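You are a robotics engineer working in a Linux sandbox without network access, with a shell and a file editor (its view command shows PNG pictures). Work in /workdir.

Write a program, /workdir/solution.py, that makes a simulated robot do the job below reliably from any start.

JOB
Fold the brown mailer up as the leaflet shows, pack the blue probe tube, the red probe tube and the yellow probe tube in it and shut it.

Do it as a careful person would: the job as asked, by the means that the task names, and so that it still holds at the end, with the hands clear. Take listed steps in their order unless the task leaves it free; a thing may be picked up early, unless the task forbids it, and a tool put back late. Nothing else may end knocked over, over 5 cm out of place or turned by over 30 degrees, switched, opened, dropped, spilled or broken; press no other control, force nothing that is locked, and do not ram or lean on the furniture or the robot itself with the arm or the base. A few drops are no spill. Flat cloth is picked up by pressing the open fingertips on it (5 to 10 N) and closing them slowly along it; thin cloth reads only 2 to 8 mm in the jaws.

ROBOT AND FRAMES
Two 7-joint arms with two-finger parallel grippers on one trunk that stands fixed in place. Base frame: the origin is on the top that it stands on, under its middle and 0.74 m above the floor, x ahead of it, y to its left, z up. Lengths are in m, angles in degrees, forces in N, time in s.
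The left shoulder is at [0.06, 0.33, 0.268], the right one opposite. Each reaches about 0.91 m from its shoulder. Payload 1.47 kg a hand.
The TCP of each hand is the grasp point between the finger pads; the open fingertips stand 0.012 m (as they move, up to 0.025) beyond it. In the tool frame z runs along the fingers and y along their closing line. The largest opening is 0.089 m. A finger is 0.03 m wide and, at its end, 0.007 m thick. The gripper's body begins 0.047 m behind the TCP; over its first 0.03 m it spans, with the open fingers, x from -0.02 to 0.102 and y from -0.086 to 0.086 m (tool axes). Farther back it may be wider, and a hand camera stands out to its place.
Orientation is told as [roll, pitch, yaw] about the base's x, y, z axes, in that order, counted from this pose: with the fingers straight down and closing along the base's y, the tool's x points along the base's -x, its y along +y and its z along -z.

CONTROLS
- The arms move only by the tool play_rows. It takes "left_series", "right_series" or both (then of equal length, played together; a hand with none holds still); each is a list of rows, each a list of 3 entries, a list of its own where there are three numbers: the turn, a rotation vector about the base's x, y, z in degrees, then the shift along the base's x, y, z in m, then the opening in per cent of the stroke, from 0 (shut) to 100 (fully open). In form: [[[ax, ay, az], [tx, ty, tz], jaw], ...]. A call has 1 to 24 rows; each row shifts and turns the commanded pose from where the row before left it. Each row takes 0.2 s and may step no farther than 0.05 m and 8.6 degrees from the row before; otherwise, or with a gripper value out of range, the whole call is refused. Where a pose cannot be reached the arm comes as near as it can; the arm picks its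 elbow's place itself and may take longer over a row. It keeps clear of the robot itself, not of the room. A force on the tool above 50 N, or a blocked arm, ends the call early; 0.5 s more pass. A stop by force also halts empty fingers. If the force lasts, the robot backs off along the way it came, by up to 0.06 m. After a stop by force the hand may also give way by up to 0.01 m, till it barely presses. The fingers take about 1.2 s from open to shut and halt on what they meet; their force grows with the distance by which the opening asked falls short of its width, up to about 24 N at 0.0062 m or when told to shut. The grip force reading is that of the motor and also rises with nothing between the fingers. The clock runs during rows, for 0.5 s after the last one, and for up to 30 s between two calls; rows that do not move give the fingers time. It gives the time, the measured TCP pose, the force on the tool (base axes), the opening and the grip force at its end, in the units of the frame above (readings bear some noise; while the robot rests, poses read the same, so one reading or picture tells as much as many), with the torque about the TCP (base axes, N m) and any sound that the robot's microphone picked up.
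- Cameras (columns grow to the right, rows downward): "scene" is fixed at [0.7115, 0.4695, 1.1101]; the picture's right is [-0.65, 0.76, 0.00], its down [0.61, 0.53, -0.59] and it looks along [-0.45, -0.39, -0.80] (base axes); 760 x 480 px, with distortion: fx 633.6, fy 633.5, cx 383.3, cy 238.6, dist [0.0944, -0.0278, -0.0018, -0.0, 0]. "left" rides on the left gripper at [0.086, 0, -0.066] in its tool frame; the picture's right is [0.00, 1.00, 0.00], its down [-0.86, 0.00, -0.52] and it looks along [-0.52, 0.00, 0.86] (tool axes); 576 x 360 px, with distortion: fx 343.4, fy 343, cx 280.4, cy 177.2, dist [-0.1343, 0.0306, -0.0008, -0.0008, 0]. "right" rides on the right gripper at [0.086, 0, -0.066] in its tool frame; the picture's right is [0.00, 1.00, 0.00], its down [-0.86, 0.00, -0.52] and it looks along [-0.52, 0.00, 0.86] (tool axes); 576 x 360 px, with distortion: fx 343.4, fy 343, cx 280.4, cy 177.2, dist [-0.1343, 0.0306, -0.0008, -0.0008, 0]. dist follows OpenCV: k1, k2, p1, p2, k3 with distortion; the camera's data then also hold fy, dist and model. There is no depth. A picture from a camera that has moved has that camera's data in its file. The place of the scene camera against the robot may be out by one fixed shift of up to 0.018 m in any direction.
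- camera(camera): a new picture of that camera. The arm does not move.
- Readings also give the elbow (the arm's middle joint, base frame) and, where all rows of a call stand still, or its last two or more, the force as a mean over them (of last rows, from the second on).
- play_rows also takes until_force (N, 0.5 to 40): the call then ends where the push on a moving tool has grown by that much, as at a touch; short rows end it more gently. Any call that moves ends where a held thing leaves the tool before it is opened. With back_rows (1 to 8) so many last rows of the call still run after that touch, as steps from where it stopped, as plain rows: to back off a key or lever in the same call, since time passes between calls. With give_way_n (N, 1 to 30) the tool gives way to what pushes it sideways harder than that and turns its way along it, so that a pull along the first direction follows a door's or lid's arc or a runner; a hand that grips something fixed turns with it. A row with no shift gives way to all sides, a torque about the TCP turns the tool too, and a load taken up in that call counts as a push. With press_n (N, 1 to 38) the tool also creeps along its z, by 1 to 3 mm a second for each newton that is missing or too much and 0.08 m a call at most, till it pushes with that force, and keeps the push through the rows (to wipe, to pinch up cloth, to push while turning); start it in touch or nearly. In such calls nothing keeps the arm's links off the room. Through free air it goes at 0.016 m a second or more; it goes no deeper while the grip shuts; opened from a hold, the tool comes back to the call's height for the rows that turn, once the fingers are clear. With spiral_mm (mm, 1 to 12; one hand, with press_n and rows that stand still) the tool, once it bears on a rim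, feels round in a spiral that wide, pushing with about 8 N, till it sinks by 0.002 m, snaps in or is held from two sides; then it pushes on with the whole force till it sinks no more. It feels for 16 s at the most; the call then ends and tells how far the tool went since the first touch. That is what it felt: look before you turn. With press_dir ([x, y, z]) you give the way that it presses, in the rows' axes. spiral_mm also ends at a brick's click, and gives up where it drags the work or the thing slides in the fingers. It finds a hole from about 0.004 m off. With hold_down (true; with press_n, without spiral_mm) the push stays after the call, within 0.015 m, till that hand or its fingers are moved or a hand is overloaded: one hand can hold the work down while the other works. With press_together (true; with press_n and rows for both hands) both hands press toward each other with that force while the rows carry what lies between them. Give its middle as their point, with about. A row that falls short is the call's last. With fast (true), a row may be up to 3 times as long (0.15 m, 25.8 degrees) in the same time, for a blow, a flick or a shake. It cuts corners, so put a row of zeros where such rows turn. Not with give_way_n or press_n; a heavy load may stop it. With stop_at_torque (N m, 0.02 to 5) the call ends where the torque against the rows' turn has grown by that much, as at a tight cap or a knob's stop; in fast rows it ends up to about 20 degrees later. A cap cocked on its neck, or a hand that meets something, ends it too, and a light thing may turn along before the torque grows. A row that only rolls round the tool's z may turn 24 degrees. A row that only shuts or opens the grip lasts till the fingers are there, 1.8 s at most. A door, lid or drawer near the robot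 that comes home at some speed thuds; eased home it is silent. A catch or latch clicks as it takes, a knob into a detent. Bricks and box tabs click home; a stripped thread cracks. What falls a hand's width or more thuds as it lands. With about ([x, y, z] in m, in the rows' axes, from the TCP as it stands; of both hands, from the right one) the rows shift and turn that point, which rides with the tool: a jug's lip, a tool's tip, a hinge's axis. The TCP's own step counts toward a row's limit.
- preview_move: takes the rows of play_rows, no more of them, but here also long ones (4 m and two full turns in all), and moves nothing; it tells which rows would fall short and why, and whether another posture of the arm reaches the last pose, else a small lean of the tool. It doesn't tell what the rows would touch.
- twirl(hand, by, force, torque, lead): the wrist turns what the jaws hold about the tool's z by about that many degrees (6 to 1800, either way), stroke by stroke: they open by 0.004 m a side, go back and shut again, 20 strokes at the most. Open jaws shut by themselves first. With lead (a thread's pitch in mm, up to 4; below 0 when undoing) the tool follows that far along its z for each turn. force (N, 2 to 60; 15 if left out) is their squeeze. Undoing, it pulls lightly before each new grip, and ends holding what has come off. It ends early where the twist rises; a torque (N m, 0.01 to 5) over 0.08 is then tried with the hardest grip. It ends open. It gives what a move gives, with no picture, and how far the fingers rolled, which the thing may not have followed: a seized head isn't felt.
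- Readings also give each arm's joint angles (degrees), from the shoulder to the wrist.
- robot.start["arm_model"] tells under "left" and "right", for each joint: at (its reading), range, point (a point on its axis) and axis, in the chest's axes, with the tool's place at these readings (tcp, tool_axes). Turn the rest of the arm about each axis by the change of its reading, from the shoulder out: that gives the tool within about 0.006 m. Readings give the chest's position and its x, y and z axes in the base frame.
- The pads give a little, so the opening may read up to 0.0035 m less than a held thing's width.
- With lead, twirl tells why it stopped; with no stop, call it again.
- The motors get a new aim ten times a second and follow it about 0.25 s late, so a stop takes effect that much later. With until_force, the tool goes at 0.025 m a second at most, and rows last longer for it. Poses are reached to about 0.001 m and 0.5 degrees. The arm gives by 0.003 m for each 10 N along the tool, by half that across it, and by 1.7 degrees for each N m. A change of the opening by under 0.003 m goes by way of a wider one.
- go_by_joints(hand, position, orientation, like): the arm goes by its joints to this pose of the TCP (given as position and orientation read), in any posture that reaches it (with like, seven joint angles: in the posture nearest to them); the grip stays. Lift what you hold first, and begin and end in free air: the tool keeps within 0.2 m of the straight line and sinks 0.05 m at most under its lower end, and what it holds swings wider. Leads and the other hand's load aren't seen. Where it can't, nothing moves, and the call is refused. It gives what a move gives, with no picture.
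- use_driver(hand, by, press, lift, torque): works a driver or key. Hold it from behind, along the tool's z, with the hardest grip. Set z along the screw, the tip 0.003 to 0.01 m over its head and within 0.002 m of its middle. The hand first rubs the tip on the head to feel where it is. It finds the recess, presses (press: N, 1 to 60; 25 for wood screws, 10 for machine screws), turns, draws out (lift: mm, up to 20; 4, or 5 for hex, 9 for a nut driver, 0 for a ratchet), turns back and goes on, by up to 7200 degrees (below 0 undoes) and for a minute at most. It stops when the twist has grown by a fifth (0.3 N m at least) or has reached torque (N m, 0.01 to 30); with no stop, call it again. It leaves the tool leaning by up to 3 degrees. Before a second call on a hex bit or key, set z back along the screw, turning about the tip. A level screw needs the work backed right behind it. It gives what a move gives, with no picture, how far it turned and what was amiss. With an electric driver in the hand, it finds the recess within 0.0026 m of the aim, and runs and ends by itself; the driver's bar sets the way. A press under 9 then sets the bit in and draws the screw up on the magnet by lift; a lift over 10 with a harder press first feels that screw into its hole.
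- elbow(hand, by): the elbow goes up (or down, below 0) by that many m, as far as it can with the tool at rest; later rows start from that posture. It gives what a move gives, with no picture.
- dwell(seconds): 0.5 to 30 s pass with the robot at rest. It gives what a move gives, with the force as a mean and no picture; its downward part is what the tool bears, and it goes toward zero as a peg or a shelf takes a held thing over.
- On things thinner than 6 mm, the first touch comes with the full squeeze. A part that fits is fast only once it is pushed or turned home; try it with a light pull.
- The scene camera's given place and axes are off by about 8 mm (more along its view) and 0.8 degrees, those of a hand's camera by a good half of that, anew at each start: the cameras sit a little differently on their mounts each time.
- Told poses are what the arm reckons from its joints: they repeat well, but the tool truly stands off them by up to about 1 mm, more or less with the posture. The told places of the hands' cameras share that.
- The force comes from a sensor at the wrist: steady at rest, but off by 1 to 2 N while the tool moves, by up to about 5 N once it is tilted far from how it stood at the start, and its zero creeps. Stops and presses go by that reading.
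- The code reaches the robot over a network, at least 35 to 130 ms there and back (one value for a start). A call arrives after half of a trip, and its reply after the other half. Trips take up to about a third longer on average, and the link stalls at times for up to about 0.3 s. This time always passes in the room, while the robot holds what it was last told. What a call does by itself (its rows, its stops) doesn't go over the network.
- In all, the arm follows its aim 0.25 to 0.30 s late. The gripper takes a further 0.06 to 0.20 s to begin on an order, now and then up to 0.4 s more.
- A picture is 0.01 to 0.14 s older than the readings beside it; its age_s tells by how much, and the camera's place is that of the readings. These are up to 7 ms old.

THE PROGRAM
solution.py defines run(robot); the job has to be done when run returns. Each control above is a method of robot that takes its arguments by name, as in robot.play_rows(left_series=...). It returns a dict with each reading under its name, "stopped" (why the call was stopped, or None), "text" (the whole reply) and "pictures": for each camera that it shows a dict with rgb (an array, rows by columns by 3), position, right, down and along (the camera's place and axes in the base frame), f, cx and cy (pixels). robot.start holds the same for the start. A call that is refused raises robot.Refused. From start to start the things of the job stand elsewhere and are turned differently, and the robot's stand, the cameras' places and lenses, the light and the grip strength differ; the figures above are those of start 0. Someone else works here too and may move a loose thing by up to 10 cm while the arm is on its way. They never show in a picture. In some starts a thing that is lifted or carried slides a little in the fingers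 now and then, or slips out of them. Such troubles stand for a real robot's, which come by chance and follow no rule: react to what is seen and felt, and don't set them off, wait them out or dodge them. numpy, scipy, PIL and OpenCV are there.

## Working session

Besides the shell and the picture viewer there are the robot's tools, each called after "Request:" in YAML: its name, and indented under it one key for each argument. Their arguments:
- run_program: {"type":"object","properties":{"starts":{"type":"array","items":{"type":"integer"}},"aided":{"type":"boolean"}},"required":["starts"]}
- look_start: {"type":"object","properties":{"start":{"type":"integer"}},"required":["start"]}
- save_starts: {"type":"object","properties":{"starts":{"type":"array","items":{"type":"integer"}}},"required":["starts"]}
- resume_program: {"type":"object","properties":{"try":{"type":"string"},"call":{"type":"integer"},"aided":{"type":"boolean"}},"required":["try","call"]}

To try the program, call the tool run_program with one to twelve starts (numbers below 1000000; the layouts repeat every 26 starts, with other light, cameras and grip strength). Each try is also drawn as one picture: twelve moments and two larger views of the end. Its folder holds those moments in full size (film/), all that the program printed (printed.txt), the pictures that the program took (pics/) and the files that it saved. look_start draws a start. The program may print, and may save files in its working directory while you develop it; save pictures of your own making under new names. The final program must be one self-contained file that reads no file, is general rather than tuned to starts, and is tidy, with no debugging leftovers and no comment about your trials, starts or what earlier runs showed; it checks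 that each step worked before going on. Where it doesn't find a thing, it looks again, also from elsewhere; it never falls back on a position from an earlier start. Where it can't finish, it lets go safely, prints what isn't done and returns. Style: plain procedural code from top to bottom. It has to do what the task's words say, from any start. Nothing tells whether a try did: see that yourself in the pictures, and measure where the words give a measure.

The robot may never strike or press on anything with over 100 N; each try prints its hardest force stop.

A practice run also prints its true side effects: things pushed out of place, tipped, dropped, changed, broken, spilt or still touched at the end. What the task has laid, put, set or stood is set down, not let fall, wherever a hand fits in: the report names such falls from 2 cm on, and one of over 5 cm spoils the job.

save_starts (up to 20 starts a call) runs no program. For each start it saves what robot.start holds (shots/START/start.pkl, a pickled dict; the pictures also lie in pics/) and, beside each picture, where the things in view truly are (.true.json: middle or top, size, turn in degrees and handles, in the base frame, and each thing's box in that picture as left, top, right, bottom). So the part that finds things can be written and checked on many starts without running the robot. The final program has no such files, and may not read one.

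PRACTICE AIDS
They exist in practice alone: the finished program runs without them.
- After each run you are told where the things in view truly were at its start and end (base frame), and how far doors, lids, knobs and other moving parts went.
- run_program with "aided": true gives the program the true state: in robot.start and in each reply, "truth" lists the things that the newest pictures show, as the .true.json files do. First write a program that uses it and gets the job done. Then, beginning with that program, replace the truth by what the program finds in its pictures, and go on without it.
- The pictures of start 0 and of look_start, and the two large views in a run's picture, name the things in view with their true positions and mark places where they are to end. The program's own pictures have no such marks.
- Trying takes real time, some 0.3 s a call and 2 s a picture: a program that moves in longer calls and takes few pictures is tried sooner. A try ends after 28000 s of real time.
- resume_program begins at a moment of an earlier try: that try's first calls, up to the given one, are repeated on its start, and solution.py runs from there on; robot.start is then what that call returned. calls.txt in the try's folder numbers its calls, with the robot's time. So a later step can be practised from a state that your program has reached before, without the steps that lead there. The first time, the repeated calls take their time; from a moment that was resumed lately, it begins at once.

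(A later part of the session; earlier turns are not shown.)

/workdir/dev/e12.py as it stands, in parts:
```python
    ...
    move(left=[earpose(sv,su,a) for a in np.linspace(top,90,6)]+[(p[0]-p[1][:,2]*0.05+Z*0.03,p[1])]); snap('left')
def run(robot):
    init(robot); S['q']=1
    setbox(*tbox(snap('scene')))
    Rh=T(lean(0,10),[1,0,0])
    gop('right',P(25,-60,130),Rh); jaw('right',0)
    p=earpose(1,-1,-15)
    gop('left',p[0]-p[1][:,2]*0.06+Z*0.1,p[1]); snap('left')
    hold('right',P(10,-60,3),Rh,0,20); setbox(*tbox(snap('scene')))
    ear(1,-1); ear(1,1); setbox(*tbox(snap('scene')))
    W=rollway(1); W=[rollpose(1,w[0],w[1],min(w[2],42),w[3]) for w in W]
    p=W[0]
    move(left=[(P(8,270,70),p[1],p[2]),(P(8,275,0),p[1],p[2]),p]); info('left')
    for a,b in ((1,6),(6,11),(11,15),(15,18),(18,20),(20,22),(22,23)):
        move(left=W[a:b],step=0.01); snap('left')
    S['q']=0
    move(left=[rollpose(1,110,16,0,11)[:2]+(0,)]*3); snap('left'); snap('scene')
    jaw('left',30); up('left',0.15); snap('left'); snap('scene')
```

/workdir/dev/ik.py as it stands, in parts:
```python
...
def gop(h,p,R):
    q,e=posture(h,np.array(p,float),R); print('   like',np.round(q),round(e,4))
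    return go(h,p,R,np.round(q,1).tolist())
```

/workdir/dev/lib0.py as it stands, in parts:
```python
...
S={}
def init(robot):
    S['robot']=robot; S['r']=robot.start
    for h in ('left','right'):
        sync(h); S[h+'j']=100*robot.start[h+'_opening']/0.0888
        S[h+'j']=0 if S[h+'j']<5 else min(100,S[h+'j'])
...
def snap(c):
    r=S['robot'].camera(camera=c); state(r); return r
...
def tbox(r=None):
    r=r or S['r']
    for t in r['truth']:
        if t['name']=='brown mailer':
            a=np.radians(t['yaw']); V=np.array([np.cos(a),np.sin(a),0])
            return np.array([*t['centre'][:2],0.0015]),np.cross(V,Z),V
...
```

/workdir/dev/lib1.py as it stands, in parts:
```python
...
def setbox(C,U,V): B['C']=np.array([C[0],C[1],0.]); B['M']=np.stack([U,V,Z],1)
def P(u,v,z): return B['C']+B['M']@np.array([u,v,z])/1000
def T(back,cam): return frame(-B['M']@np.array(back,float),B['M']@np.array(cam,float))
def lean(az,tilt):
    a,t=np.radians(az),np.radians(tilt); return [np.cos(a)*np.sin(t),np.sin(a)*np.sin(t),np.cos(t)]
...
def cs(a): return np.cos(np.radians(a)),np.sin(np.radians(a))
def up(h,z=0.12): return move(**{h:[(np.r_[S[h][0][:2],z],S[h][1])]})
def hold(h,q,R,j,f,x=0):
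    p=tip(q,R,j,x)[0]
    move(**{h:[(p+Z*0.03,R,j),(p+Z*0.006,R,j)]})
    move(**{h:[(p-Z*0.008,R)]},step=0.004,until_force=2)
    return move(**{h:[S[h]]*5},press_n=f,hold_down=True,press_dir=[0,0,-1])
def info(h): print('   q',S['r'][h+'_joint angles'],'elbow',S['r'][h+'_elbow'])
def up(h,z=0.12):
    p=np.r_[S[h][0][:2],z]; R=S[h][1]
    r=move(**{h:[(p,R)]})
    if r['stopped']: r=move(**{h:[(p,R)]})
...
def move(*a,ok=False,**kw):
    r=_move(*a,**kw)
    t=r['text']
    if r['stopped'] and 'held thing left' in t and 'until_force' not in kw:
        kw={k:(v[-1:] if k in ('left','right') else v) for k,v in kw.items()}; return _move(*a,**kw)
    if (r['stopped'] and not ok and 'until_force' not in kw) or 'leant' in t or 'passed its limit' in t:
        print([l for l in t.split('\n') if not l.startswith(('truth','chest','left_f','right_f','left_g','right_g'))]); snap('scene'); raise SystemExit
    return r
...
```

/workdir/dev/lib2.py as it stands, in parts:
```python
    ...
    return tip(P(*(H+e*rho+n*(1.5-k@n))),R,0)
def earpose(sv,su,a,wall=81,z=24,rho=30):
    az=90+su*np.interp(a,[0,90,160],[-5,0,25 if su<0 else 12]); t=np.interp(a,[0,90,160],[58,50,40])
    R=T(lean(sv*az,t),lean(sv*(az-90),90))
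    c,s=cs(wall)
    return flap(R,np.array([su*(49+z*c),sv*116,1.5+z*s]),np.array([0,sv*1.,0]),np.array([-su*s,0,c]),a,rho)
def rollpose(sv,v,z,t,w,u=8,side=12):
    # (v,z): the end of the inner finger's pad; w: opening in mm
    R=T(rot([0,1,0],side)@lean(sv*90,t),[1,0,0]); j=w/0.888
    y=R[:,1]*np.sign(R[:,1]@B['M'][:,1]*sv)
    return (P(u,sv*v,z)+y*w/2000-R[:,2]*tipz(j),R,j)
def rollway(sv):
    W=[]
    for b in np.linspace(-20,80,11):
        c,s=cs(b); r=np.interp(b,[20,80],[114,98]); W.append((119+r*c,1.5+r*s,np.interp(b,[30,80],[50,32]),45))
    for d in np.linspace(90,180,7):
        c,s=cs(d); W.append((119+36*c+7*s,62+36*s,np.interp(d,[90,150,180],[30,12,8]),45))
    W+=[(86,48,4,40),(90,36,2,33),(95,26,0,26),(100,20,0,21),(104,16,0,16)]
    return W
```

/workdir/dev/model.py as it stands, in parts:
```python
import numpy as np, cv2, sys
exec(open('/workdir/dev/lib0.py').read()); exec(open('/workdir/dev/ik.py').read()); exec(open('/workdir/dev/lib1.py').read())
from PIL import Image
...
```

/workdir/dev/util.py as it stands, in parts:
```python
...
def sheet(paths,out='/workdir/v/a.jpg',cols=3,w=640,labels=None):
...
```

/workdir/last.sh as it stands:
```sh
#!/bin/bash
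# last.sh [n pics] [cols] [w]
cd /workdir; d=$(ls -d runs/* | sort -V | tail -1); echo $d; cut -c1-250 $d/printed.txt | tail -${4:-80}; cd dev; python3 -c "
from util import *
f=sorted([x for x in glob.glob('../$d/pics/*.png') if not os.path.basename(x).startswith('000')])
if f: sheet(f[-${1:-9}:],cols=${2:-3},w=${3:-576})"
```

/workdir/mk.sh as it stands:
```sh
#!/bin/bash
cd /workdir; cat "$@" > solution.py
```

Request:
resume_program:
  try: "runs/019_start5"
  call: 59
  aided: true

```text
start 5: the program ran to its end; ended at 158 s after 50 calls; force stops 0; side effects: mailer is still touched; picture: runs/020_start5/film.png
truly, at the start (base frame, m): brown mailer middle [0.27, 0.134, 0.002], turned 90.0 degrees; blue probe tube middle [0.093, -0.12, 0.009], turned -179.0 degrees; red probe tube middle [0.178, -0.173, 0.009], turned 173.0 degrees; yellow probe tube middle [0.231, -0.255, 0.009], turned 178.0 degrees; brown mailer front wall middle [0.348, 0.133, 0.002], turned to -0.0 degrees (shut 90.0, open 0.0); brown mailer left front ear middle [0.347, -0.004, 0.002], turned to -0.0 degrees (shut 90.0, open 0.0); brown mailer right front ear middle [0.347, 0.271, 0.002], turned to -0.0 degrees (shut 90.0, open 0.0); brown mailer left outer wall middle [0.27, -0.015, 0.002], turned to -0.0 degrees (shut 90.0, open 0.0); brown mailer left wall top middle [0.27, -0.048, 0.002], turned to 0.0 degrees (shut 90.0, open 0.0); brown mailer left inner wall middle [0.27, -0.08, 0.002], turned to 0.0 degrees (shut 90.0, open 0.0); brown mailer right outer wall middle [0.27, 0.283, 0.002], turned to -0.0 degrees (shut 90.0, open 0.0); brown mailer back wall middle [0.191, 0.134, 0.002], turned to -0.0 degrees (shut 90.0, open 0.0); brown mailer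 left back ear middle [0.193, -0.004, 0.002], turned to 0.0 degrees (shut 90.0, open 0.0); brown mailer right wall top middle [0.27, 0.315, 0.002], turned to 0.0 degrees (shut 90.0, open 0.0); brown mailer right inner wall middle [0.27, 0.347, 0.002], turned to 0.0 degrees (shut 90.0, open 0.0); brown mailer lid middle [0.115, 0.134, 0.002], turned to -0.0 degrees (shut 90.0, open 0.0)
truly, at the end (base frame, m): brown mailer middle [0.266, 0.155, 0.002], turned 1.0 degrees; blue probe tube middle [0.093, -0.12, 0.009], turned -179.0 degrees; brown mailer inside top [0.266, 0.159, 0.003], turned 1.0 degrees; red probe tube middle [0.178, -0.173, 0.009], turned 173.0 degrees; yellow probe tube middle [0.231, -0.255, 0.009], turned 178.0 degrees; brown mailer front wall middle [0.268, 0.096, 0.029], turned to 70.3 degrees (shut 90.0, open 0.0); brown mailer left front ear middle [0.13, 0.093, 0.028], turned to -0.7 degrees (shut 90.0, open 0.0); brown mailer back wall middle [0.265, 0.212, 0.03], turned to 73.1 degrees (shut 90.0, open 0.0); brown mailer left outer wall middle [0.117, 0.151, 0.002], turned to 0.1 degrees (shut 90.0, open 0.0); brown mailer left back ear middle [0.128, 0.209, 0.028], turned to -0.4 degrees (shut 90.0, open 0.0); brown mailer right lid wing middle [0.394, 0.237, 0.103], turned to 0.1 degrees (shut 90.0, open 0.0); brown mailer right front ear middle [0.384, 0.119, 0.035], turned to 88.4 degrees (shut 90.0, open 0.0); brown mailer left wall top middle [0.084, 0.15, 0.002], turned to 0.0 degrees (shut 90.0, open 0.0); brown mailer right back ear middle [0.384, 0.194, 0.034], turned to 81.1 degrees (shut 90.0, open 0.0); brown mailer lid middle [0.264, 0.234, 0.104], turned to 0.9 degrees (shut 90.0, open 0.0); brown mailer right outer wall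 middle [0.415, 0.158, 0.0], turned to -2.9 degrees (shut 90.0, open 0.0)
truly, parts that move: brown mailer front wall turns from 90 (shut) to 0 (open) degrees: -0 at the start, -0 to 89.6 on the way, 70.3 at the end; brown mailer left front ear turns from 90 (shut) to 0 (open) degrees: -0 at the start, -0.7 to -0 on the way, -0.7 at the end; brown mailer right front ear turns from 90 (shut) to 0 (open) degrees: -0 at the start, -0.7 to 155.2 on the way, 88.4 at the end; brown mailer left outer wall turns from 90 (shut) to 0 (open) degrees: -0 at the start, -0 to 0.2 on the way, 0.1 at the end; brown mailer left wall top turns from 90 (shut) to 0 (open) degrees: 0 at the start, 0 to 0 on the way, 0 at the end; brown mailer left inner wall turns from 90 (shut) to 0 (open) degrees: 0 at the start, 0 to 0 on the way, 0 at the end; brown mailer right outer wall turns from 90 (shut) to 0 (open) degrees: -0 at the start, -14.9 to 0.2 on the way, -2.9 at the end; brown mailer back wall turns from 90 (shut) to 0 (open) degrees: -0 at the start, -0.1 to 141.8 on the way, 73.1 at the end
fe=155 F [0.7, 0.9, 0.1] [-1.7, -2.8, 19.1]
[135.9]  l:[0.4441, 0.1264, 0.1077] F[-0.2, -0.6, -0.4] o0.0 
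     M [0.266, 0.153, 0.001] yaw 1.0 tilt 0, bw=73, fw=70, rbe=81, rfe=88 F [-0.2, -0.6, -0.4] [-2.4, -3.7, 20.9]
     M [0.266, 0.153, 0.001] yaw 1.0 tilt 0, bw=73, fw=70, rbe=81, rfe=88 F [-0.2, -0.6, -0.4] [-2.4, -3.7, 20.9]
[138.6]  l:[0.5242, 0.1457, -0.0345] F[0.6, -0.2, 0.5] o0.0449 
   q [16.3, 66.4, 5.2, 60.1, 0.8, 96.5, -72.6] elbow [0.336, 0.2441, 0.337]
[141.3]  l:[0.514, 0.1458, 0.0593] F[-0.1, 0.0, 0.1] o0.0449 
     M [0.266, 0.154, 0.001] yaw 1.0 tilt 0, bw=73, fw=70, rfe=88, riw=-2, row=-3, rwt=-2 F [-0.1, 0.0, 0.1] [-2.5, -3.2, 20.9]
[144.0]  l:[0.4328, 0.144, 0.1049] F[-0.4, -0.1, 0.1] o0.0449 
     M [0.266, 0.154, 0.001] yaw 1.0 tilt 0, bw=73, fw=70, rbe=81, rfe=88, riw=-2, row=-3, rwt=-2 F [-0.4, -0.1, 0.1] [-2.1, -3.0, 20.8]
[146.3]  l:[0.3918, 0.1426, 0.1031] F[0.0, -0.4, -0.2] o0.0449 
     M [0.266, 0.154, 0.002] yaw 1.0 tilt 0, bw=73, fw=70, rbe=81, rfe=88, row=-3, rwt=-2 F [0.0, -0.4, -0.2] [-2.3, -2.9, 20.7]
[147.5]  l:[0.3742, 0.1425, 0.082] F[0.1, 0.0, -0.1] o0.0449 
     M [0.266, 0.154, 0.002] yaw 1.0 tilt 0, bw=73, fw=70, rbe=81, rfe=88, row=-3, rwt=-2 F [0.1, 0.0, -0.1] [-2.1, -2.9, 20.7]
[149.0]  l:[0.3731, 0.1422, 0.0592] F[-0.2, -0.2, -0.2] o0.0329 
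     M [0.266, 0.154, 0.002] yaw 1.0 tilt 0, bw=73, fw=70, rbe=81, rfe=88, riw=-2, row=-3, rwt=-2 F [-0.2, -0.2, -0.2] [-2.1, -2.9, 20.5]
[150.1]  l:[0.3764, 0.1427, 0.0446] F[-0.1, -0.5, -0.1] o0.0208 
     M [0.266, 0.154, 0.002] yaw 1.0 tilt 0, bw=73, fw=70, rbe=81, rfe=88, riw=-2, row=-3, rwt=-2 F [-0.1, -0.5, -0.1] [-2.0, -2.9, 20.7]
[151.5]  l:[0.3779, 0.1422, 0.0408] F[-0.3, -0.5, -0.1] o0.0156 
     M [0.266, 0.154, 0.002] yaw 1.0 tilt 0, bw=73, fw=70, rbe=81, rfe=88, riw=-2, row=-3, rwt=-2 F [-0.3, -0.5, -0.1] [-2.0, -3.0, 20.5]
[153.6]  l:[0.3817, 0.1424, 0.0398] F[0.6, -1.0, -0.2] o0.0029 
     M [0.266, 0.154, 0.002] yaw 1.0 tilt 0, bw=73, fw=70, rbe=81, rfe=90, riw=-2, row=-3, rwt=-2 F [0.6, -1.0, -0.2] [-1.9, -2.9, 20.3]
     M [0.266, 0.154, 0.002] yaw 1.0 tilt 0, bw=73, fw=70, rbe=81, rfe=90, riw=-2, row=-3, rwt=-2 F [0.6, -1.0, -0.2] [-1.9, -2.9, 20.3]
[157.5]  l:[0.3807, 0.1421, 0.1497] F[-0.4, -0.3, 0.0] o0.0268 
     M [0.266, 0.155, 0.002] yaw 1.0 tilt 0, bw=73, fw=70, rbe=81, rfe=88, row=-3 F [-0.4, -0.3, 0.0] [-1.8, -2.3, 19.6]
     M [0.266, 0.155, 0.002] yaw 1.0 tilt 0, bw=73, fw=70, rbe=81, rfe=88, row=-3 F [-0.4, -0.3, 0.0] [-1.8, -2.3, 19.6]
```

```bash
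cd /workdir; head -28 runs/020_start5/printed.txt | cut -c1-200; cd dev; python3 -c "
from util import *
f=sorted([x for x in glob.glob('../runs/020_start5/pics/*.png')])
sheet(f[:12],cols=3,w=576)"
```

```text
     M [0.265, 0.148, 0.002] yaw 0.0 tilt 0, bw=80, fw=82 F [0.2, 0.0, 0.0] [-0.6, -0.4, -0.1]
   like [ 71.   3.   1. 134.   6.  34. 157.] 0.0
   q [77.3, 3.2, -5.9, 133.7, 6.2, 33.7, 156.4] elbow [0.08, -0.264, 0.558]
   like [  5.  45.   2.  71.  10. 121. -77.] 0.0
[104.6] go l:[0.4753, 0.2369, 0.165] F[0.1, 0.0, -0.1] o0.0 
   q [4.5, 45.1, 2.5, 70.7, 10.1, 121.1, -77.3] elbow [0.304, 0.3081, 0.438]
     M [0.265, 0.148, 0.002] yaw 0.0 tilt 0, bw=80, fw=82 F [0.1, 0.0, -0.1] [-0.8, -0.2, -0.3]
[106.0]  r:[0.2056, 0.1339, 0.0329] F[-0.7, -0.3, -0.2] o0.0 
[107.2]  r:[0.2053, 0.1334, 0.0298] F[-0.8, -0.6, 0.3] o0.0 
[108.8]  r:[0.2062, 0.1358, 0.029] F[-2.4, -7.5, 21.4] o0.0 
     M [0.266, 0.15, 0.001] yaw 0.0 tilt 0, bw=80, fw=82 F [0.1, -0.2, -0.2] [-2.4, -7.5, 21.4]
[110.7]  l:[0.4251, 0.234, 0.0336] F[0.5, -0.2, 0.0] o0.0 
     M [0.266, 0.15, 0.002] yaw 0.0 tilt 0, bw=80, fw=82 F [0.5, -0.2, 0.0] [-1.9, -6.5, 19.4]
[113.5]  l:[0.4063, 0.173, 0.0456] F[1.4, -0.1, 0.1] o0.0 
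     M [0.266, 0.15, 0.002] yaw 0.0 tilt 0, bw=86, fw=82, rbe=88 F [1.4, -0.1, 0.1] [-1.6, -5.7, 19.5]
[116.1]  l:[0.3729, 0.1706, 0.0477] F[1.3, -0.7, 0.2] o0.0 
     M [0.266, 0.151, 0.002] yaw 0.0 tilt 0, bw=75, fw=82, rbe=144 F [1.3, -0.7, 0.2] [-1.4, -5.2, 19.1]
[122.2]  l:[0.4447, 0.1733, 0.1081] F[0.1, 0.0, -0.5] o0.0 
     M [0.266, 0.151, 0.002] yaw 0.0 tilt 0, bw=73, fw=82, rbe=81 F [0.1, 0.0, -0.5] [-1.4, -4.7, 20.0]
[124.5]  l:[0.4257, 0.0656, 0.0339] F[0.5, -0.3, 0.0] o0.0 
     M [0.266, 0.152, 0.002] yaw 0.0 tilt 0, bw=73, fw=82, rbe=81 F [0.5, -0.3, 0.0] [-1.6, -4.5, 20.0]
[127.1]  l:[0.4066, 0.1272, 0.0463] F[0.9, -0.5, 0.2] o0.0 
     M [0.266, 0.153, 0.002] yaw 1.0 tilt 0, bw=73, fw=85, rbe=81, rfe=87 F [0.9, -0.5, 0.2] [-1.3, -3.0, 19.1]
[129.8]  l:[0.3746, 0.1264, 0.0479] F[0.7, 0.9, 0.1] o0.0 
     M [0.266, 0.153, 0.002] yaw 1.0 tilt 0, bw=73, fw=71, rbe=81, rfe=155 F [0.7, 0.9, 0.1] [-1.7, -2.8, 19.1]
[135.9]  l:[0.4441, 0.1264, 0.1077] F[-0.2, -0.6, -0.4] o0.0 
     M [0.266, 0.153, 0.001] yaw 1.0 tilt 0, bw=73, fw=70, rbe=81, rfe=88 F [-0.2, -0.6, -0.4] [-2.4, -3.7, 20.9]
     M [0.266, 0.153, 0.001] yaw 1.0 tilt 0, bw=73, fw=70, rbe=81, rfe=88 F [-0.2, -0.6, -0.4] [-2.4, -3.7, 20.9]
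```

View /workdir/v/a.jpg

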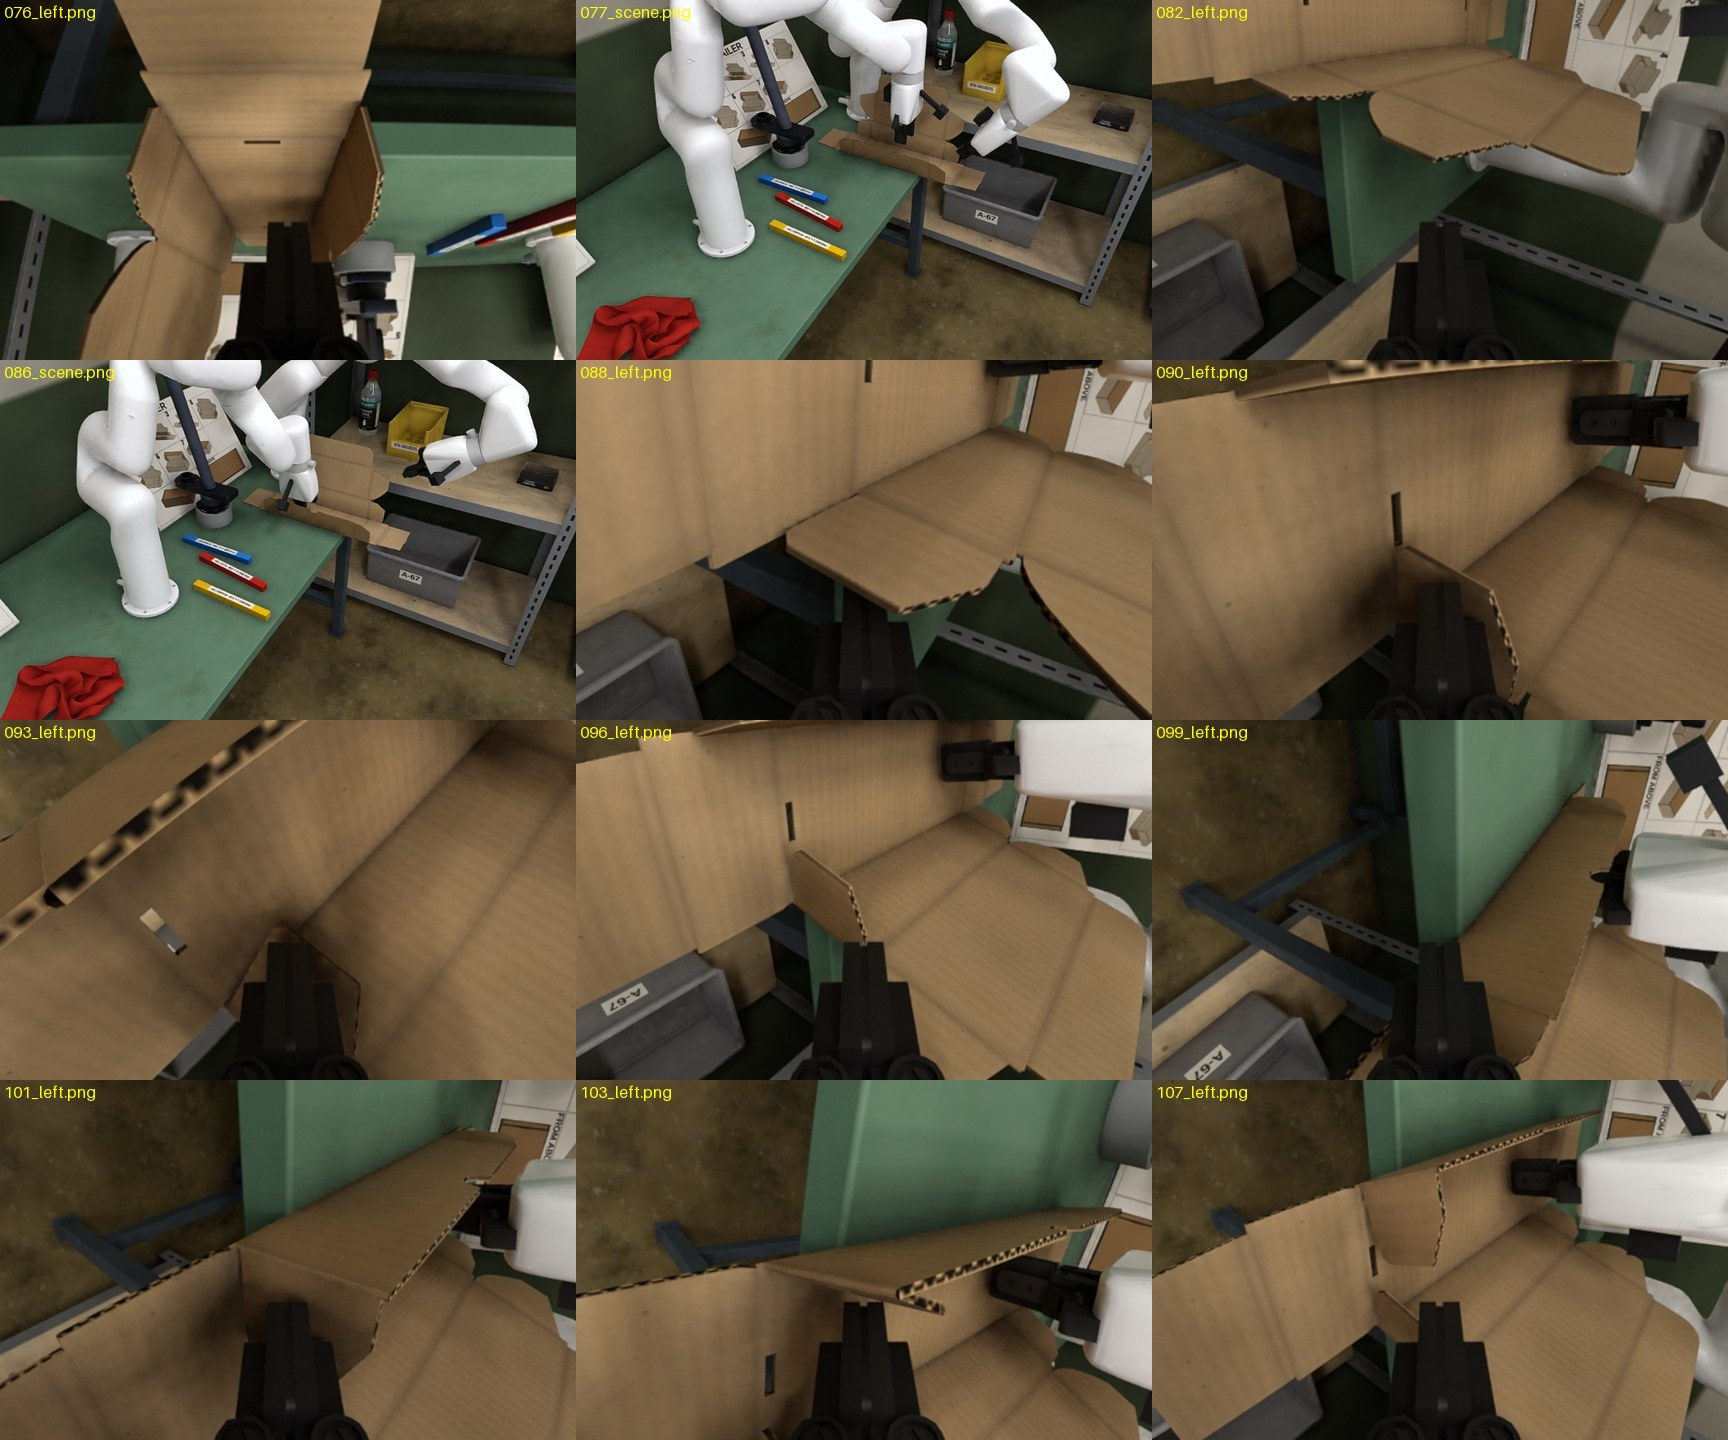

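```bash
cd /workdir; python3 - <<'E'
s=open('dev/lib2.py').read()
s=s.replace("def earpose(sv,su,a,wall=81,z=24,rho=30):","def earpose(sv,su,a,wall=81):\n    z=np.interp(a,[60,100,160],[24,22,11]); rho=np.interp(a,[0,90],[30,36])")
s=s.replace("for b in np.linspace(-20,80,11):\n        c,s=cs(b); r=np.interp(b,[20,80],[114,98]); W.append((119+r*c,1.5+r*s,np.interp(b,[30,80],[50,32]),45))",
"for b in np.linspace(-16,80,11):\n        c,s=cs(b); r=np.interp(b,[-16,20,80],[120,114,98]); W.append((119+r*c,1.5+r*s,np.interp(b,[30,80],[47,32]),45))")
open('dev/lib2.py','w').write(s)
s=open('dev/e12.py').read()
s=s.replace("W=[rollpose(1,w[0],w[1],min(w[2],42),w[3]) for w in W]","W=[rollpose(1,*w) for w in W]")
s=s.replace("move(left=[(P(8,270,70),p[1],p[2]),(P(8,275,0),p[1],p[2]),p]); info('left')","move(left=[rollpose(1,230,60,30,45),rollpose(1,265,20,30,45),rollpose(1,262,-30,35,45),p]); info('left'); snap('left')")
s=s.replace("    Rh=T(lean(0,10),[1,0,0])\n    gop('right',P(25,-60,130),Rh); jaw('right',0)\n    p=earpose(1,-1,-15)\n    gop('left',p[0]-p[1][:,2]*0.06+Z*0.1,p[1]); snap('left')\n    hold('right',P(10,-60,3),Rh,0,20); setbox(*tbox(snap('scene')))\n","")
s=s.replace("def run(robot):\n    init(robot); S['q']=1","def run(robot):\n    init(robot); S['q']=2")
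open('dev/e13.py','w').write(s)
s=open('dev/lib1.py').read()
s+='''
_note=note
def note(r,tag=''):
    if S.get('q')==2 and not r['stopped'] and not any(k in r['text'] for k in('click','thud','crack','sound')): S['r']=r
    else: _note(r,tag)
def jaw(h,j): return move(**{h:[(*S[h],j)]},tag='jaw')
'''
open('dev/lib1.py','w').write(s)
E
./mk.sh dev/lib0.py dev/ik.py dev/lib1.py dev/lib2.py dev/e13.py; sed -n 58,72p runs/020_start5/calls.txt
```

```text
58 97.6 s play_rows
59 97.7 s camera
60 97.7 s camera
61 100.5 s go_by_joints
62 101.9 s play_rows
63 104.6 s go_by_joints
64 104.6 s camera
65 106.0 s play_rows
66 107.2 s play_rows
67 108.8 s play_rows
68 108.8 s camera
69 110.7 s play_rows
70 110.7 s camera
71 113.5 s play_rows
72 113.5 s camera
```

Request:
resume_program:
  try: "runs/020_start5"
  call: 68
  aided: true

```text
start 5: the program ran to its end; ended at 157 s after 43 calls; force stops 0; side effects: mailer is still touched; picture: runs/021_start5/film.png
truly, at the start (base frame, m): brown mailer middle [0.27, 0.134, 0.002], turned 90.0 degrees; blue probe tube middle [0.093, -0.12, 0.009], turned -179.0 degrees; red probe tube middle [0.178, -0.173, 0.009], turned 173.0 degrees; yellow probe tube middle [0.231, -0.255, 0.009], turned 178.0 degrees; brown mailer front wall middle [0.348, 0.133, 0.002], turned to -0.0 degrees (shut 90.0, open 0.0); brown mailer left front ear middle [0.347, -0.004, 0.002], turned to -0.0 degrees (shut 90.0, open 0.0); brown mailer right front ear middle [0.347, 0.271, 0.002], turned to -0.0 degrees (shut 90.0, open 0.0); brown mailer left outer wall middle [0.27, -0.015, 0.002], turned to -0.0 degrees (shut 90.0, open 0.0); brown mailer left wall top middle [0.27, -0.048, 0.002], turned to 0.0 degrees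 (shut 90.0, open 0.0); brown mailer left inner wall middle [0.27, -0.08, 0.002], turned to 0.0 degrees (shut 90.0, open 0.0); brown mailer right outer wall middle [0.27, 0.283, 0.002], turned to -0.0 degrees (shut 90.0, open 0.0); brown mailer back wall middle [0.191, 0.134, 0.002], turned to -0.0 degrees (shut 90.0, open 0.0); brown mailer left back ear middle [0.193, -0.004, 0.002], turned to 0.0 degrees (shut 90.0, open 0.0); brown mailer right wall top middle [0.27, 0.315, 0.002], turned to 0.0 degrees (shut 90.0, open 0.0); brown mailer right inner wall middle [0.27, 0.347, 0.002], turned to 0.0 degrees (shut 90.0, open 0.0); brown mailer lid middle [0.115, 0.134, 0.002], turned to -0.0 degrees (shut 90.0, open 0.0)
truly, at the end (base frame, m): brown mailer middle [0.267, 0.154, 0.002], turned 1.0 degrees; blue probe tube middle [0.093, -0.12, 0.009], turned -179.0 degrees; brown mailer inside top [0.266, 0.158, 0.003], turned 1.0 degrees; red probe tube middle [0.178, -0.173, 0.009], turned 173.0 degrees; yellow probe tube middle [0.231, -0.255, 0.009], turned 178.0 degrees; brown mailer front wall middle [0.268, 0.098, 0.03], turned to 76.0 degrees (shut 90.0, open 0.0); brown mailer right inner wall middle [0.399, 0.157, 0.068], turned to 63.8 degrees (shut 90.0, open 0.0); brown mailer left front ear middle [0.13, 0.095, 0.029], turned to -0.7 degrees (shut 90.0, open 0.0); brown mailer back wall middle [0.265, 0.21, 0.03], turned to 76.2 degrees (shut 90.0, open 0.0); brown mailer left outer wall middle [0.118, 0.151, 0.002], turned to 0.2 degrees (shut 90.0, open 0.0); brown mailer right lid wing middle [0.394, 0.23, 0.105], turned to 0.1 degrees (shut 90.0, open 0.0); brown mailer left back ear middle [0.128, 0.207, 0.029], turned to -0.4 degrees (shut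 90.0, open 0.0); brown mailer right wall top middle [0.424, 0.157, 0.05], turned to 35.4 degrees (shut 90.0, open 0.0); brown mailer right front ear middle [0.384, 0.121, 0.034], turned to 86.8 degrees (shut 90.0, open 0.0); brown mailer left wall top middle [0.085, 0.15, 0.002], turned to 0.0 degrees (shut 90.0, open 0.0); brown mailer right outer wall middle [0.405, 0.157, 0.024], turned to 50.3 degrees (shut 90.0, open 0.0)
truly, parts that move: brown mailer front wall turns from 90 (shut) to 0 (open) degrees: -0 at the start, -0 to 84.8 on the way, 76 at the end; brown mailer left front ear turns from 90 (shut) to 0 (open) degrees: -0 at the start, -0.7 to -0 on the way, -0.7 at the end; brown mailer right front ear turns from 90 (shut) to 0 (open) degrees: -0 at the start, -0.7 to 162 on the way, 86.8 at the end; brown mailer left outer wall turns from 90 (shut) to 0 (open) degrees: -0 at the start, -0 to 0.2 on the way, 0.2 at the end; brown mailer left wall top turns from 90 (shut) to 0 (open) degrees: 0 at the start, 0 to 0 on the way, 0 at the end; brown mailer left inner wall turns from 90 (shut) to 0 (open) degrees: 0 at the start, 0 to 0 on the way, 0 at the end; brown mailer right outer wall turns from 90 (shut) to 0 (open) degrees: -0 at the start, -0 to 94 on the way, 50.3 at the end; brown mailer back wall turns from 90 (shut) to 0 (open) degrees: -0 at the start, -0 to 84.6 on the way, 76.2 at the end

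     M [0.266, 0.151, 0.002] yaw 0.0 tilt 0, bw=76, fw=82, rbe=86 F [0.0, -0.3, -0.5] [-1.4, -4.8, 19.9]
     M [0.266, 0.152, 0.002] yaw 0.0 tilt 0, bw=76, fw=82, rbe=86 F [0.4, -0.4, -0.2] [-1.4, -4.6, 19.8]
     M [0.266, 0.153, 0.002] yaw 1.0 tilt 0, bw=76, fw=85, rbe=86, rfe=87 F [0.8, 0.1, 0.2] [-1.2, -3.2, 19.1]
     M [0.266, 0.153, 0.002] yaw 1.0 tilt 0, bw=76, fw=77, rbe=86, rfe=162 F [0.4, 0.6, 0.2] [-1.5, -2.7, 18.8]
     M [0.266, 0.153, 0.001] yaw 1.0 tilt 0, bw=76, fw=76, rbe=86, rfe=93 F [0.1, 0.2, 0.1] [-2.4, -3.8, 20.7]
     M [0.266, 0.153, 0.001] yaw 1.0 tilt 0, bw=76, fw=76, rbe=86, rfe=93 F [0.1, 0.2, 0.1] [-2.4, -3.8, 20.7]
   q [16.3, 78.0, 4.8, 39.7, 2.2, 109.9, -73.7] elbow [0.344, 0.2419, 0.278]
     M [0.266, 0.153, 0.001] yaw 1.0 tilt 0, bw=76, fw=76 F [-0.3, -0.5, 0.1] [-1.9, -3.4, 20.9]
     M [0.266, 0.153, 0.002] yaw 1.0 tilt 0, bw=76, fw=76, riw=8, row=32, rwt=9 F [0.9, -0.2, -0.4] [-2.4, -3.3, 21.0]
     M [0.266, 0.154, 0.002] yaw 1.0 tilt 0, bw=76, fw=76, rbe=87, rfe=93, riw=5, row=81, rwt=5 F [0.9, -0.6, -0.3] [-2.0, -3.0, 20.8]
     M [0.266, 0.154, 0.001] yaw 1.0 tilt 0, bw=76, fw=76, rbe=106, rfe=106, riw=13, row=94, rwt=26 F [1.8, -0.4, 2.0] [-2.0, -2.9, 20.5]
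     M [0.266, 0.154, 0.001] yaw 1.0 tilt 0, bw=76, fw=76, rbe=106, rfe=106, riw=24, row=94, rwt=68 F [0.7, 0.5, 3.6] [-2.0, -3.0, 20.5]
     M [0.266, 0.154, 0.001] yaw 1.0 tilt 0, bw=76, fw=76, rbe=98, rfe=98, riw=78, row=91, rwt=67 F [-1.3, -0.8, 1.6] [-2.0, -2.9, 20.7]
     M [0.266, 0.154, 0.001] yaw 1.0 tilt 0, bw=76, fw=76, rbe=89, rfe=89, riw=99, row=89, rwt=66 F [-2.3, -1.2, 1.7] [-2.1, -3.0, 20.5]
     M [0.266, 0.154, 0.001] yaw 1.0 tilt 0, bw=76, fw=76, rbe=89, rfe=89, riw=107, row=89, rwt=63 F [-2.4, -0.5, 3.2] [-1.8, -2.9, 20.4]
[153.6]  l:[0.3819, 0.1426, 0.0393] F[-2.8, -0.8, -0.1] o0.0092 
     M [0.266, 0.154, 0.002] yaw 1.0 tilt 0, bw=76, fw=76, rbe=90, rfe=90, riw=118, row=90, rwt=61 F [-2.8, -0.8, -0.1] [-2.0, -3.0, 20.5]
     M [0.266, 0.154, 0.002] yaw 1.0 tilt 0, bw=76, fw=76, rbe=90, rfe=90, riw=118, row=90, rwt=61 F [-2.8, -0.8, -0.1] [-2.0, -3.0, 20.5]
[154.9] jaw l:[0.3822, 0.1419, 0.0399] F[-1.3, 0.3, 0.8] o0.0264 
[156.3]  l:[0.382, 0.1422, 0.1494] F[-0.1, -0.3, 0.3] o0.026 
     M [0.267, 0.154, 0.002] yaw 1.0 tilt 0, bw=76, fw=76, rbe=86, rfe=87, riw=64, rwt=35 F [-0.1, -0.3, 0.3] [-1.6, -2.5, 20.3]
     M [0.267, 0.154, 0.002] yaw 1.0 tilt 0, bw=76, fw=76, rbe=86, rfe=87, riw=64, rwt=35 F [-0.1, -0.3, 0.3] [-1.6, -2.5, 20.3]
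```

```bash
cd /workdir; ./last.sh 12 3 576
```

```text
runs/021_start5
     M [0.266, 0.15, 0.001] yaw 0.0 tilt 0, bw=80, fw=82 F [0.2, -0.2, 0.0] [-2.3, -7.6, 21.4]
     M [0.266, 0.15, 0.002] yaw 0.0 tilt 0, bw=80, fw=82 F [0.1, -0.1, 0.0] [-1.9, -6.4, 19.5]
     M [0.266, 0.151, 0.002] yaw 0.0 tilt 0, bw=84, fw=82, rbe=87 F [1.4, -0.3, 0.0] [-1.7, -5.7, 19.3]
     M [0.266, 0.151, 0.002] yaw 0.0 tilt 0, bw=78, fw=82, rbe=152 F [1.0, -1.1, 0.1] [-1.6, -5.2, 19.1]
     M [0.266, 0.151, 0.002] yaw 0.0 tilt 0, bw=76, fw=82, rbe=86 F [0.0, -0.3, -0.5] [-1.4, -4.8, 19.9]
     M [0.266, 0.152, 0.002] yaw 0.0 tilt 0, bw=76, fw=82, rbe=86 F [0.4, -0.4, -0.2] [-1.4, -4.6, 19.8]
     M [0.266, 0.153, 0.002] yaw 1.0 tilt 0, bw=76, fw=85, rbe=86, rfe=87 F [0.8, 0.1, 0.2] [-1.2, -3.2, 19.1]
     M [0.266, 0.153, 0.002] yaw 1.0 tilt 0, bw=76, fw=77, rbe=86, rfe=162 F [0.4, 0.6, 0.2] [-1.5, -2.7, 18.8]
     M [0.266, 0.153, 0.001] yaw 1.0 tilt 0, bw=76, fw=76, rbe=86, rfe=93 F [0.1, 0.2, 0.1] [-2.4, -3.8, 20.7]
     M [0.266, 0.153, 0.001] yaw 1.0 tilt 0, bw=76, fw=76, rbe=86, rfe=93 F [0.1, 0.2, 0.1] [-2.4, -3.8, 20.7]
   q [16.3, 78.0, 4.8, 39.7, 2.2, 109.9, -73.7] elbow [0.344, 0.2419, 0.278]
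     M [0.266, 0.153, 0.001] yaw 1.0 tilt 0, bw=76, fw=76 F [-0.3, -0.5, 0.1] [-1.9, -3.4, 20.9]
     M [0.266, 0.153, 0.002] yaw 1.0 tilt 0, bw=76, fw=76, riw=8, row=32, rwt=9 F [0.9, -0.2, -0.4] [-2.4, -3.3, 21.0]
     M [0.266, 0.154, 0.002] yaw 1.0 tilt 0, bw=76, fw=76, rbe=87, rfe=93, riw=5, row=81, rwt=5 F [0.9, -0.6, -0.3] [-2.0, -3.0, 20.8]
     M [0.266, 0.154, 0.001] yaw 1.0 tilt 0, bw=76, fw=76, rbe=106, rfe=106, riw=13, row=94, rwt=26 F [1.8, -0.4, 2.0] [-2.0, -2.9, 20.5]
     M [0.266, 0.154, 0.001] yaw 1.0 tilt 0, bw=76, fw=76, rbe=106, rfe=106, riw=24, row=94, rwt=68 F [0.7, 0.5, 3.6] [-2.0, -3.0, 20.5]
     M [0.266, 0.154, 0.001] yaw 1.0 tilt 0, bw=76, fw=76, rbe=98, rfe=98, riw=78, row=91, rwt=67 F [-1.3, -0.8, 1.6] [-2.0, -2.9, 20.7]
     M [0.266, 0.154, 0.001] yaw 1.0 tilt 0, bw=76, fw=76, rbe=89, rfe=89, riw=99, row=89, rwt=66 F [-2.3, -1.2, 1.7] [-2.1, -3.0, 20.5]
     M [0.266, 0.154, 0.001] yaw 1.0 tilt 0, bw=76, fw=76, rbe=89, rfe=89, riw=107, row=89, rwt=63 F [-2.4, -0.5, 3.2] [-1.8, -2.9, 20.4]
[153.6]  l:[0.3819, 0.1426, 0.0393] F[-2.8, -0.8, -0.1] o0.0092 
     M [0.266, 0.154, 0.002] yaw 1.0 tilt 0, bw=76, fw=76, rbe=90, rfe=90, riw=118, row=90, rwt=61 F [-2.8, -0.8, -0.1] [-2.0, -3.0, 20.5]
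     M [0.266, 0.154, 0.002] yaw 1.0 tilt 0, bw=76, fw=76, rbe=90, rfe=90, riw=118, row=90, rwt=61 F [-2.8, -0.8, -0.1] [-2.0, -3.0, 20.5]
[154.9] jaw l:[0.3822, 0.1419, 0.0399] F[-1.3, 0.3, 0.8] o0.0264 
[156.3]  l:[0.382, 0.1422, 0.1494] F[-0.1, -0.3, 0.3] o0.026 
     M [0.267, 0.154, 0.002] yaw 1.0 tilt 0, bw=76, fw=76, rbe=86, rfe=87, riw=64, rwt=35 F [-0.1, -0.3, 0.3] [-1.6, -2.5, 20.3]
     M [0.267, 0.154, 0.002] yaw 1.0 tilt 0, bw=76, fw=76, rbe=86, rfe=87, riw=64, rwt=35 F [-0.1, -0.3, 0.3] [-1.6, -2.5, 20.3]
```

View /workdir/v/a.jpg

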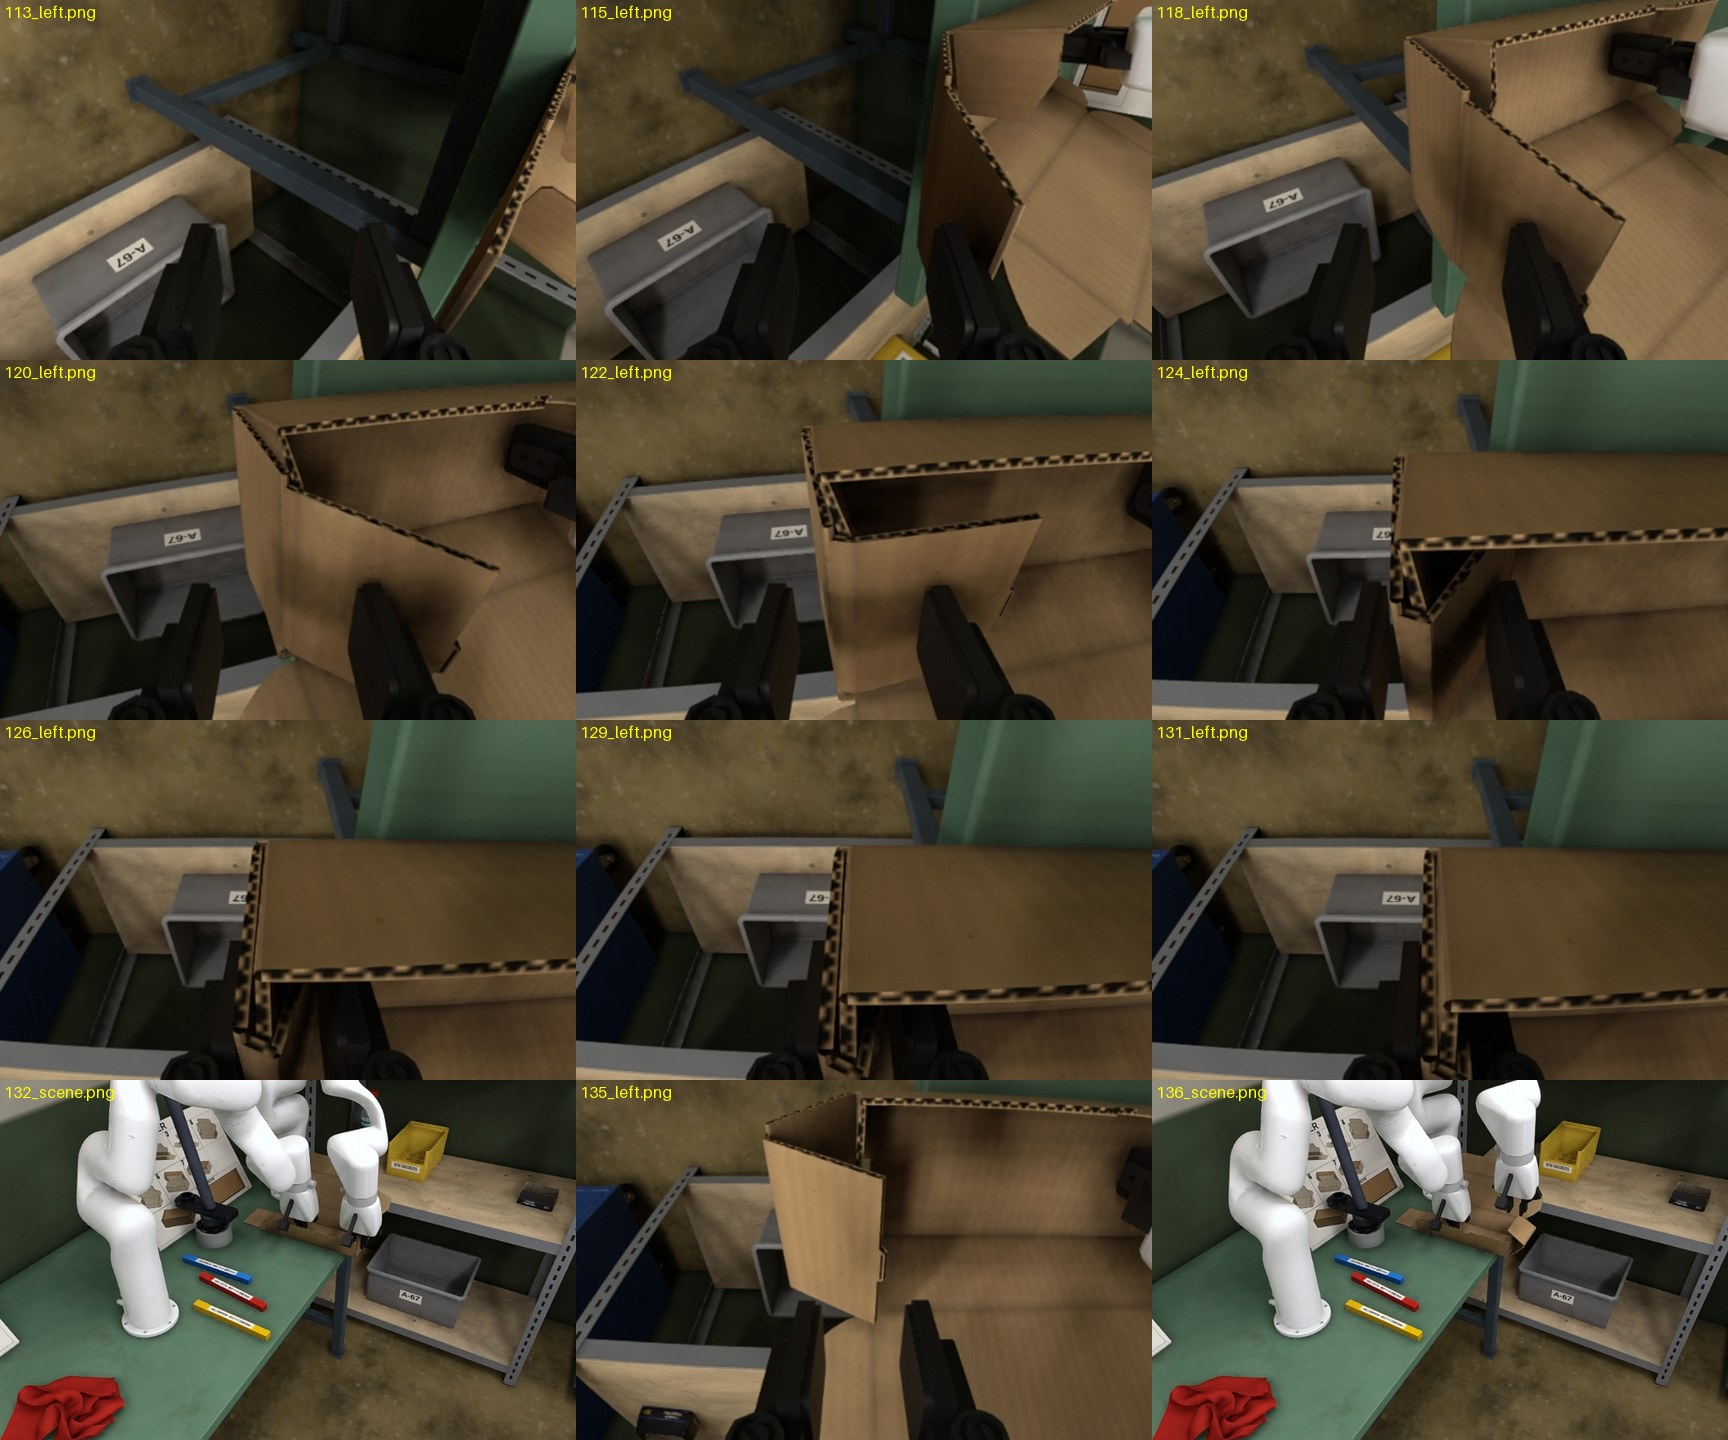

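```bash
cd /workdir; tail -12 runs/021_start5/calls.txt; cat > dev/e14.py <<'E'
def run(robot):
    init(robot); S['q']=0; S['leftj']=0
    setbox(*tbox(snap('left')))
    for f in (6,12,20,30):
        move(left=[S['left']]*8,press_n=f,press_dir=[0,0,-1]); snap('left')
    jaw('left',30); snap('left'); up('left',0.15); snap('left'); snap('scene')
E
./mk.sh dev/lib0.py dev/ik.py dev/lib1.py dev/lib2.py dev/e14.py
```

```text
100 149.6 s camera
101 150.9 s play_rows
102 150.9 s camera
103 152.3 s play_rows
104 152.4 s camera
105 153.6 s play_rows
106 153.7 s camera
107 153.7 s camera
108 154.9 s play_rows
109 156.3 s play_rows
110 156.4 s camera
111 156.7 s camera
```

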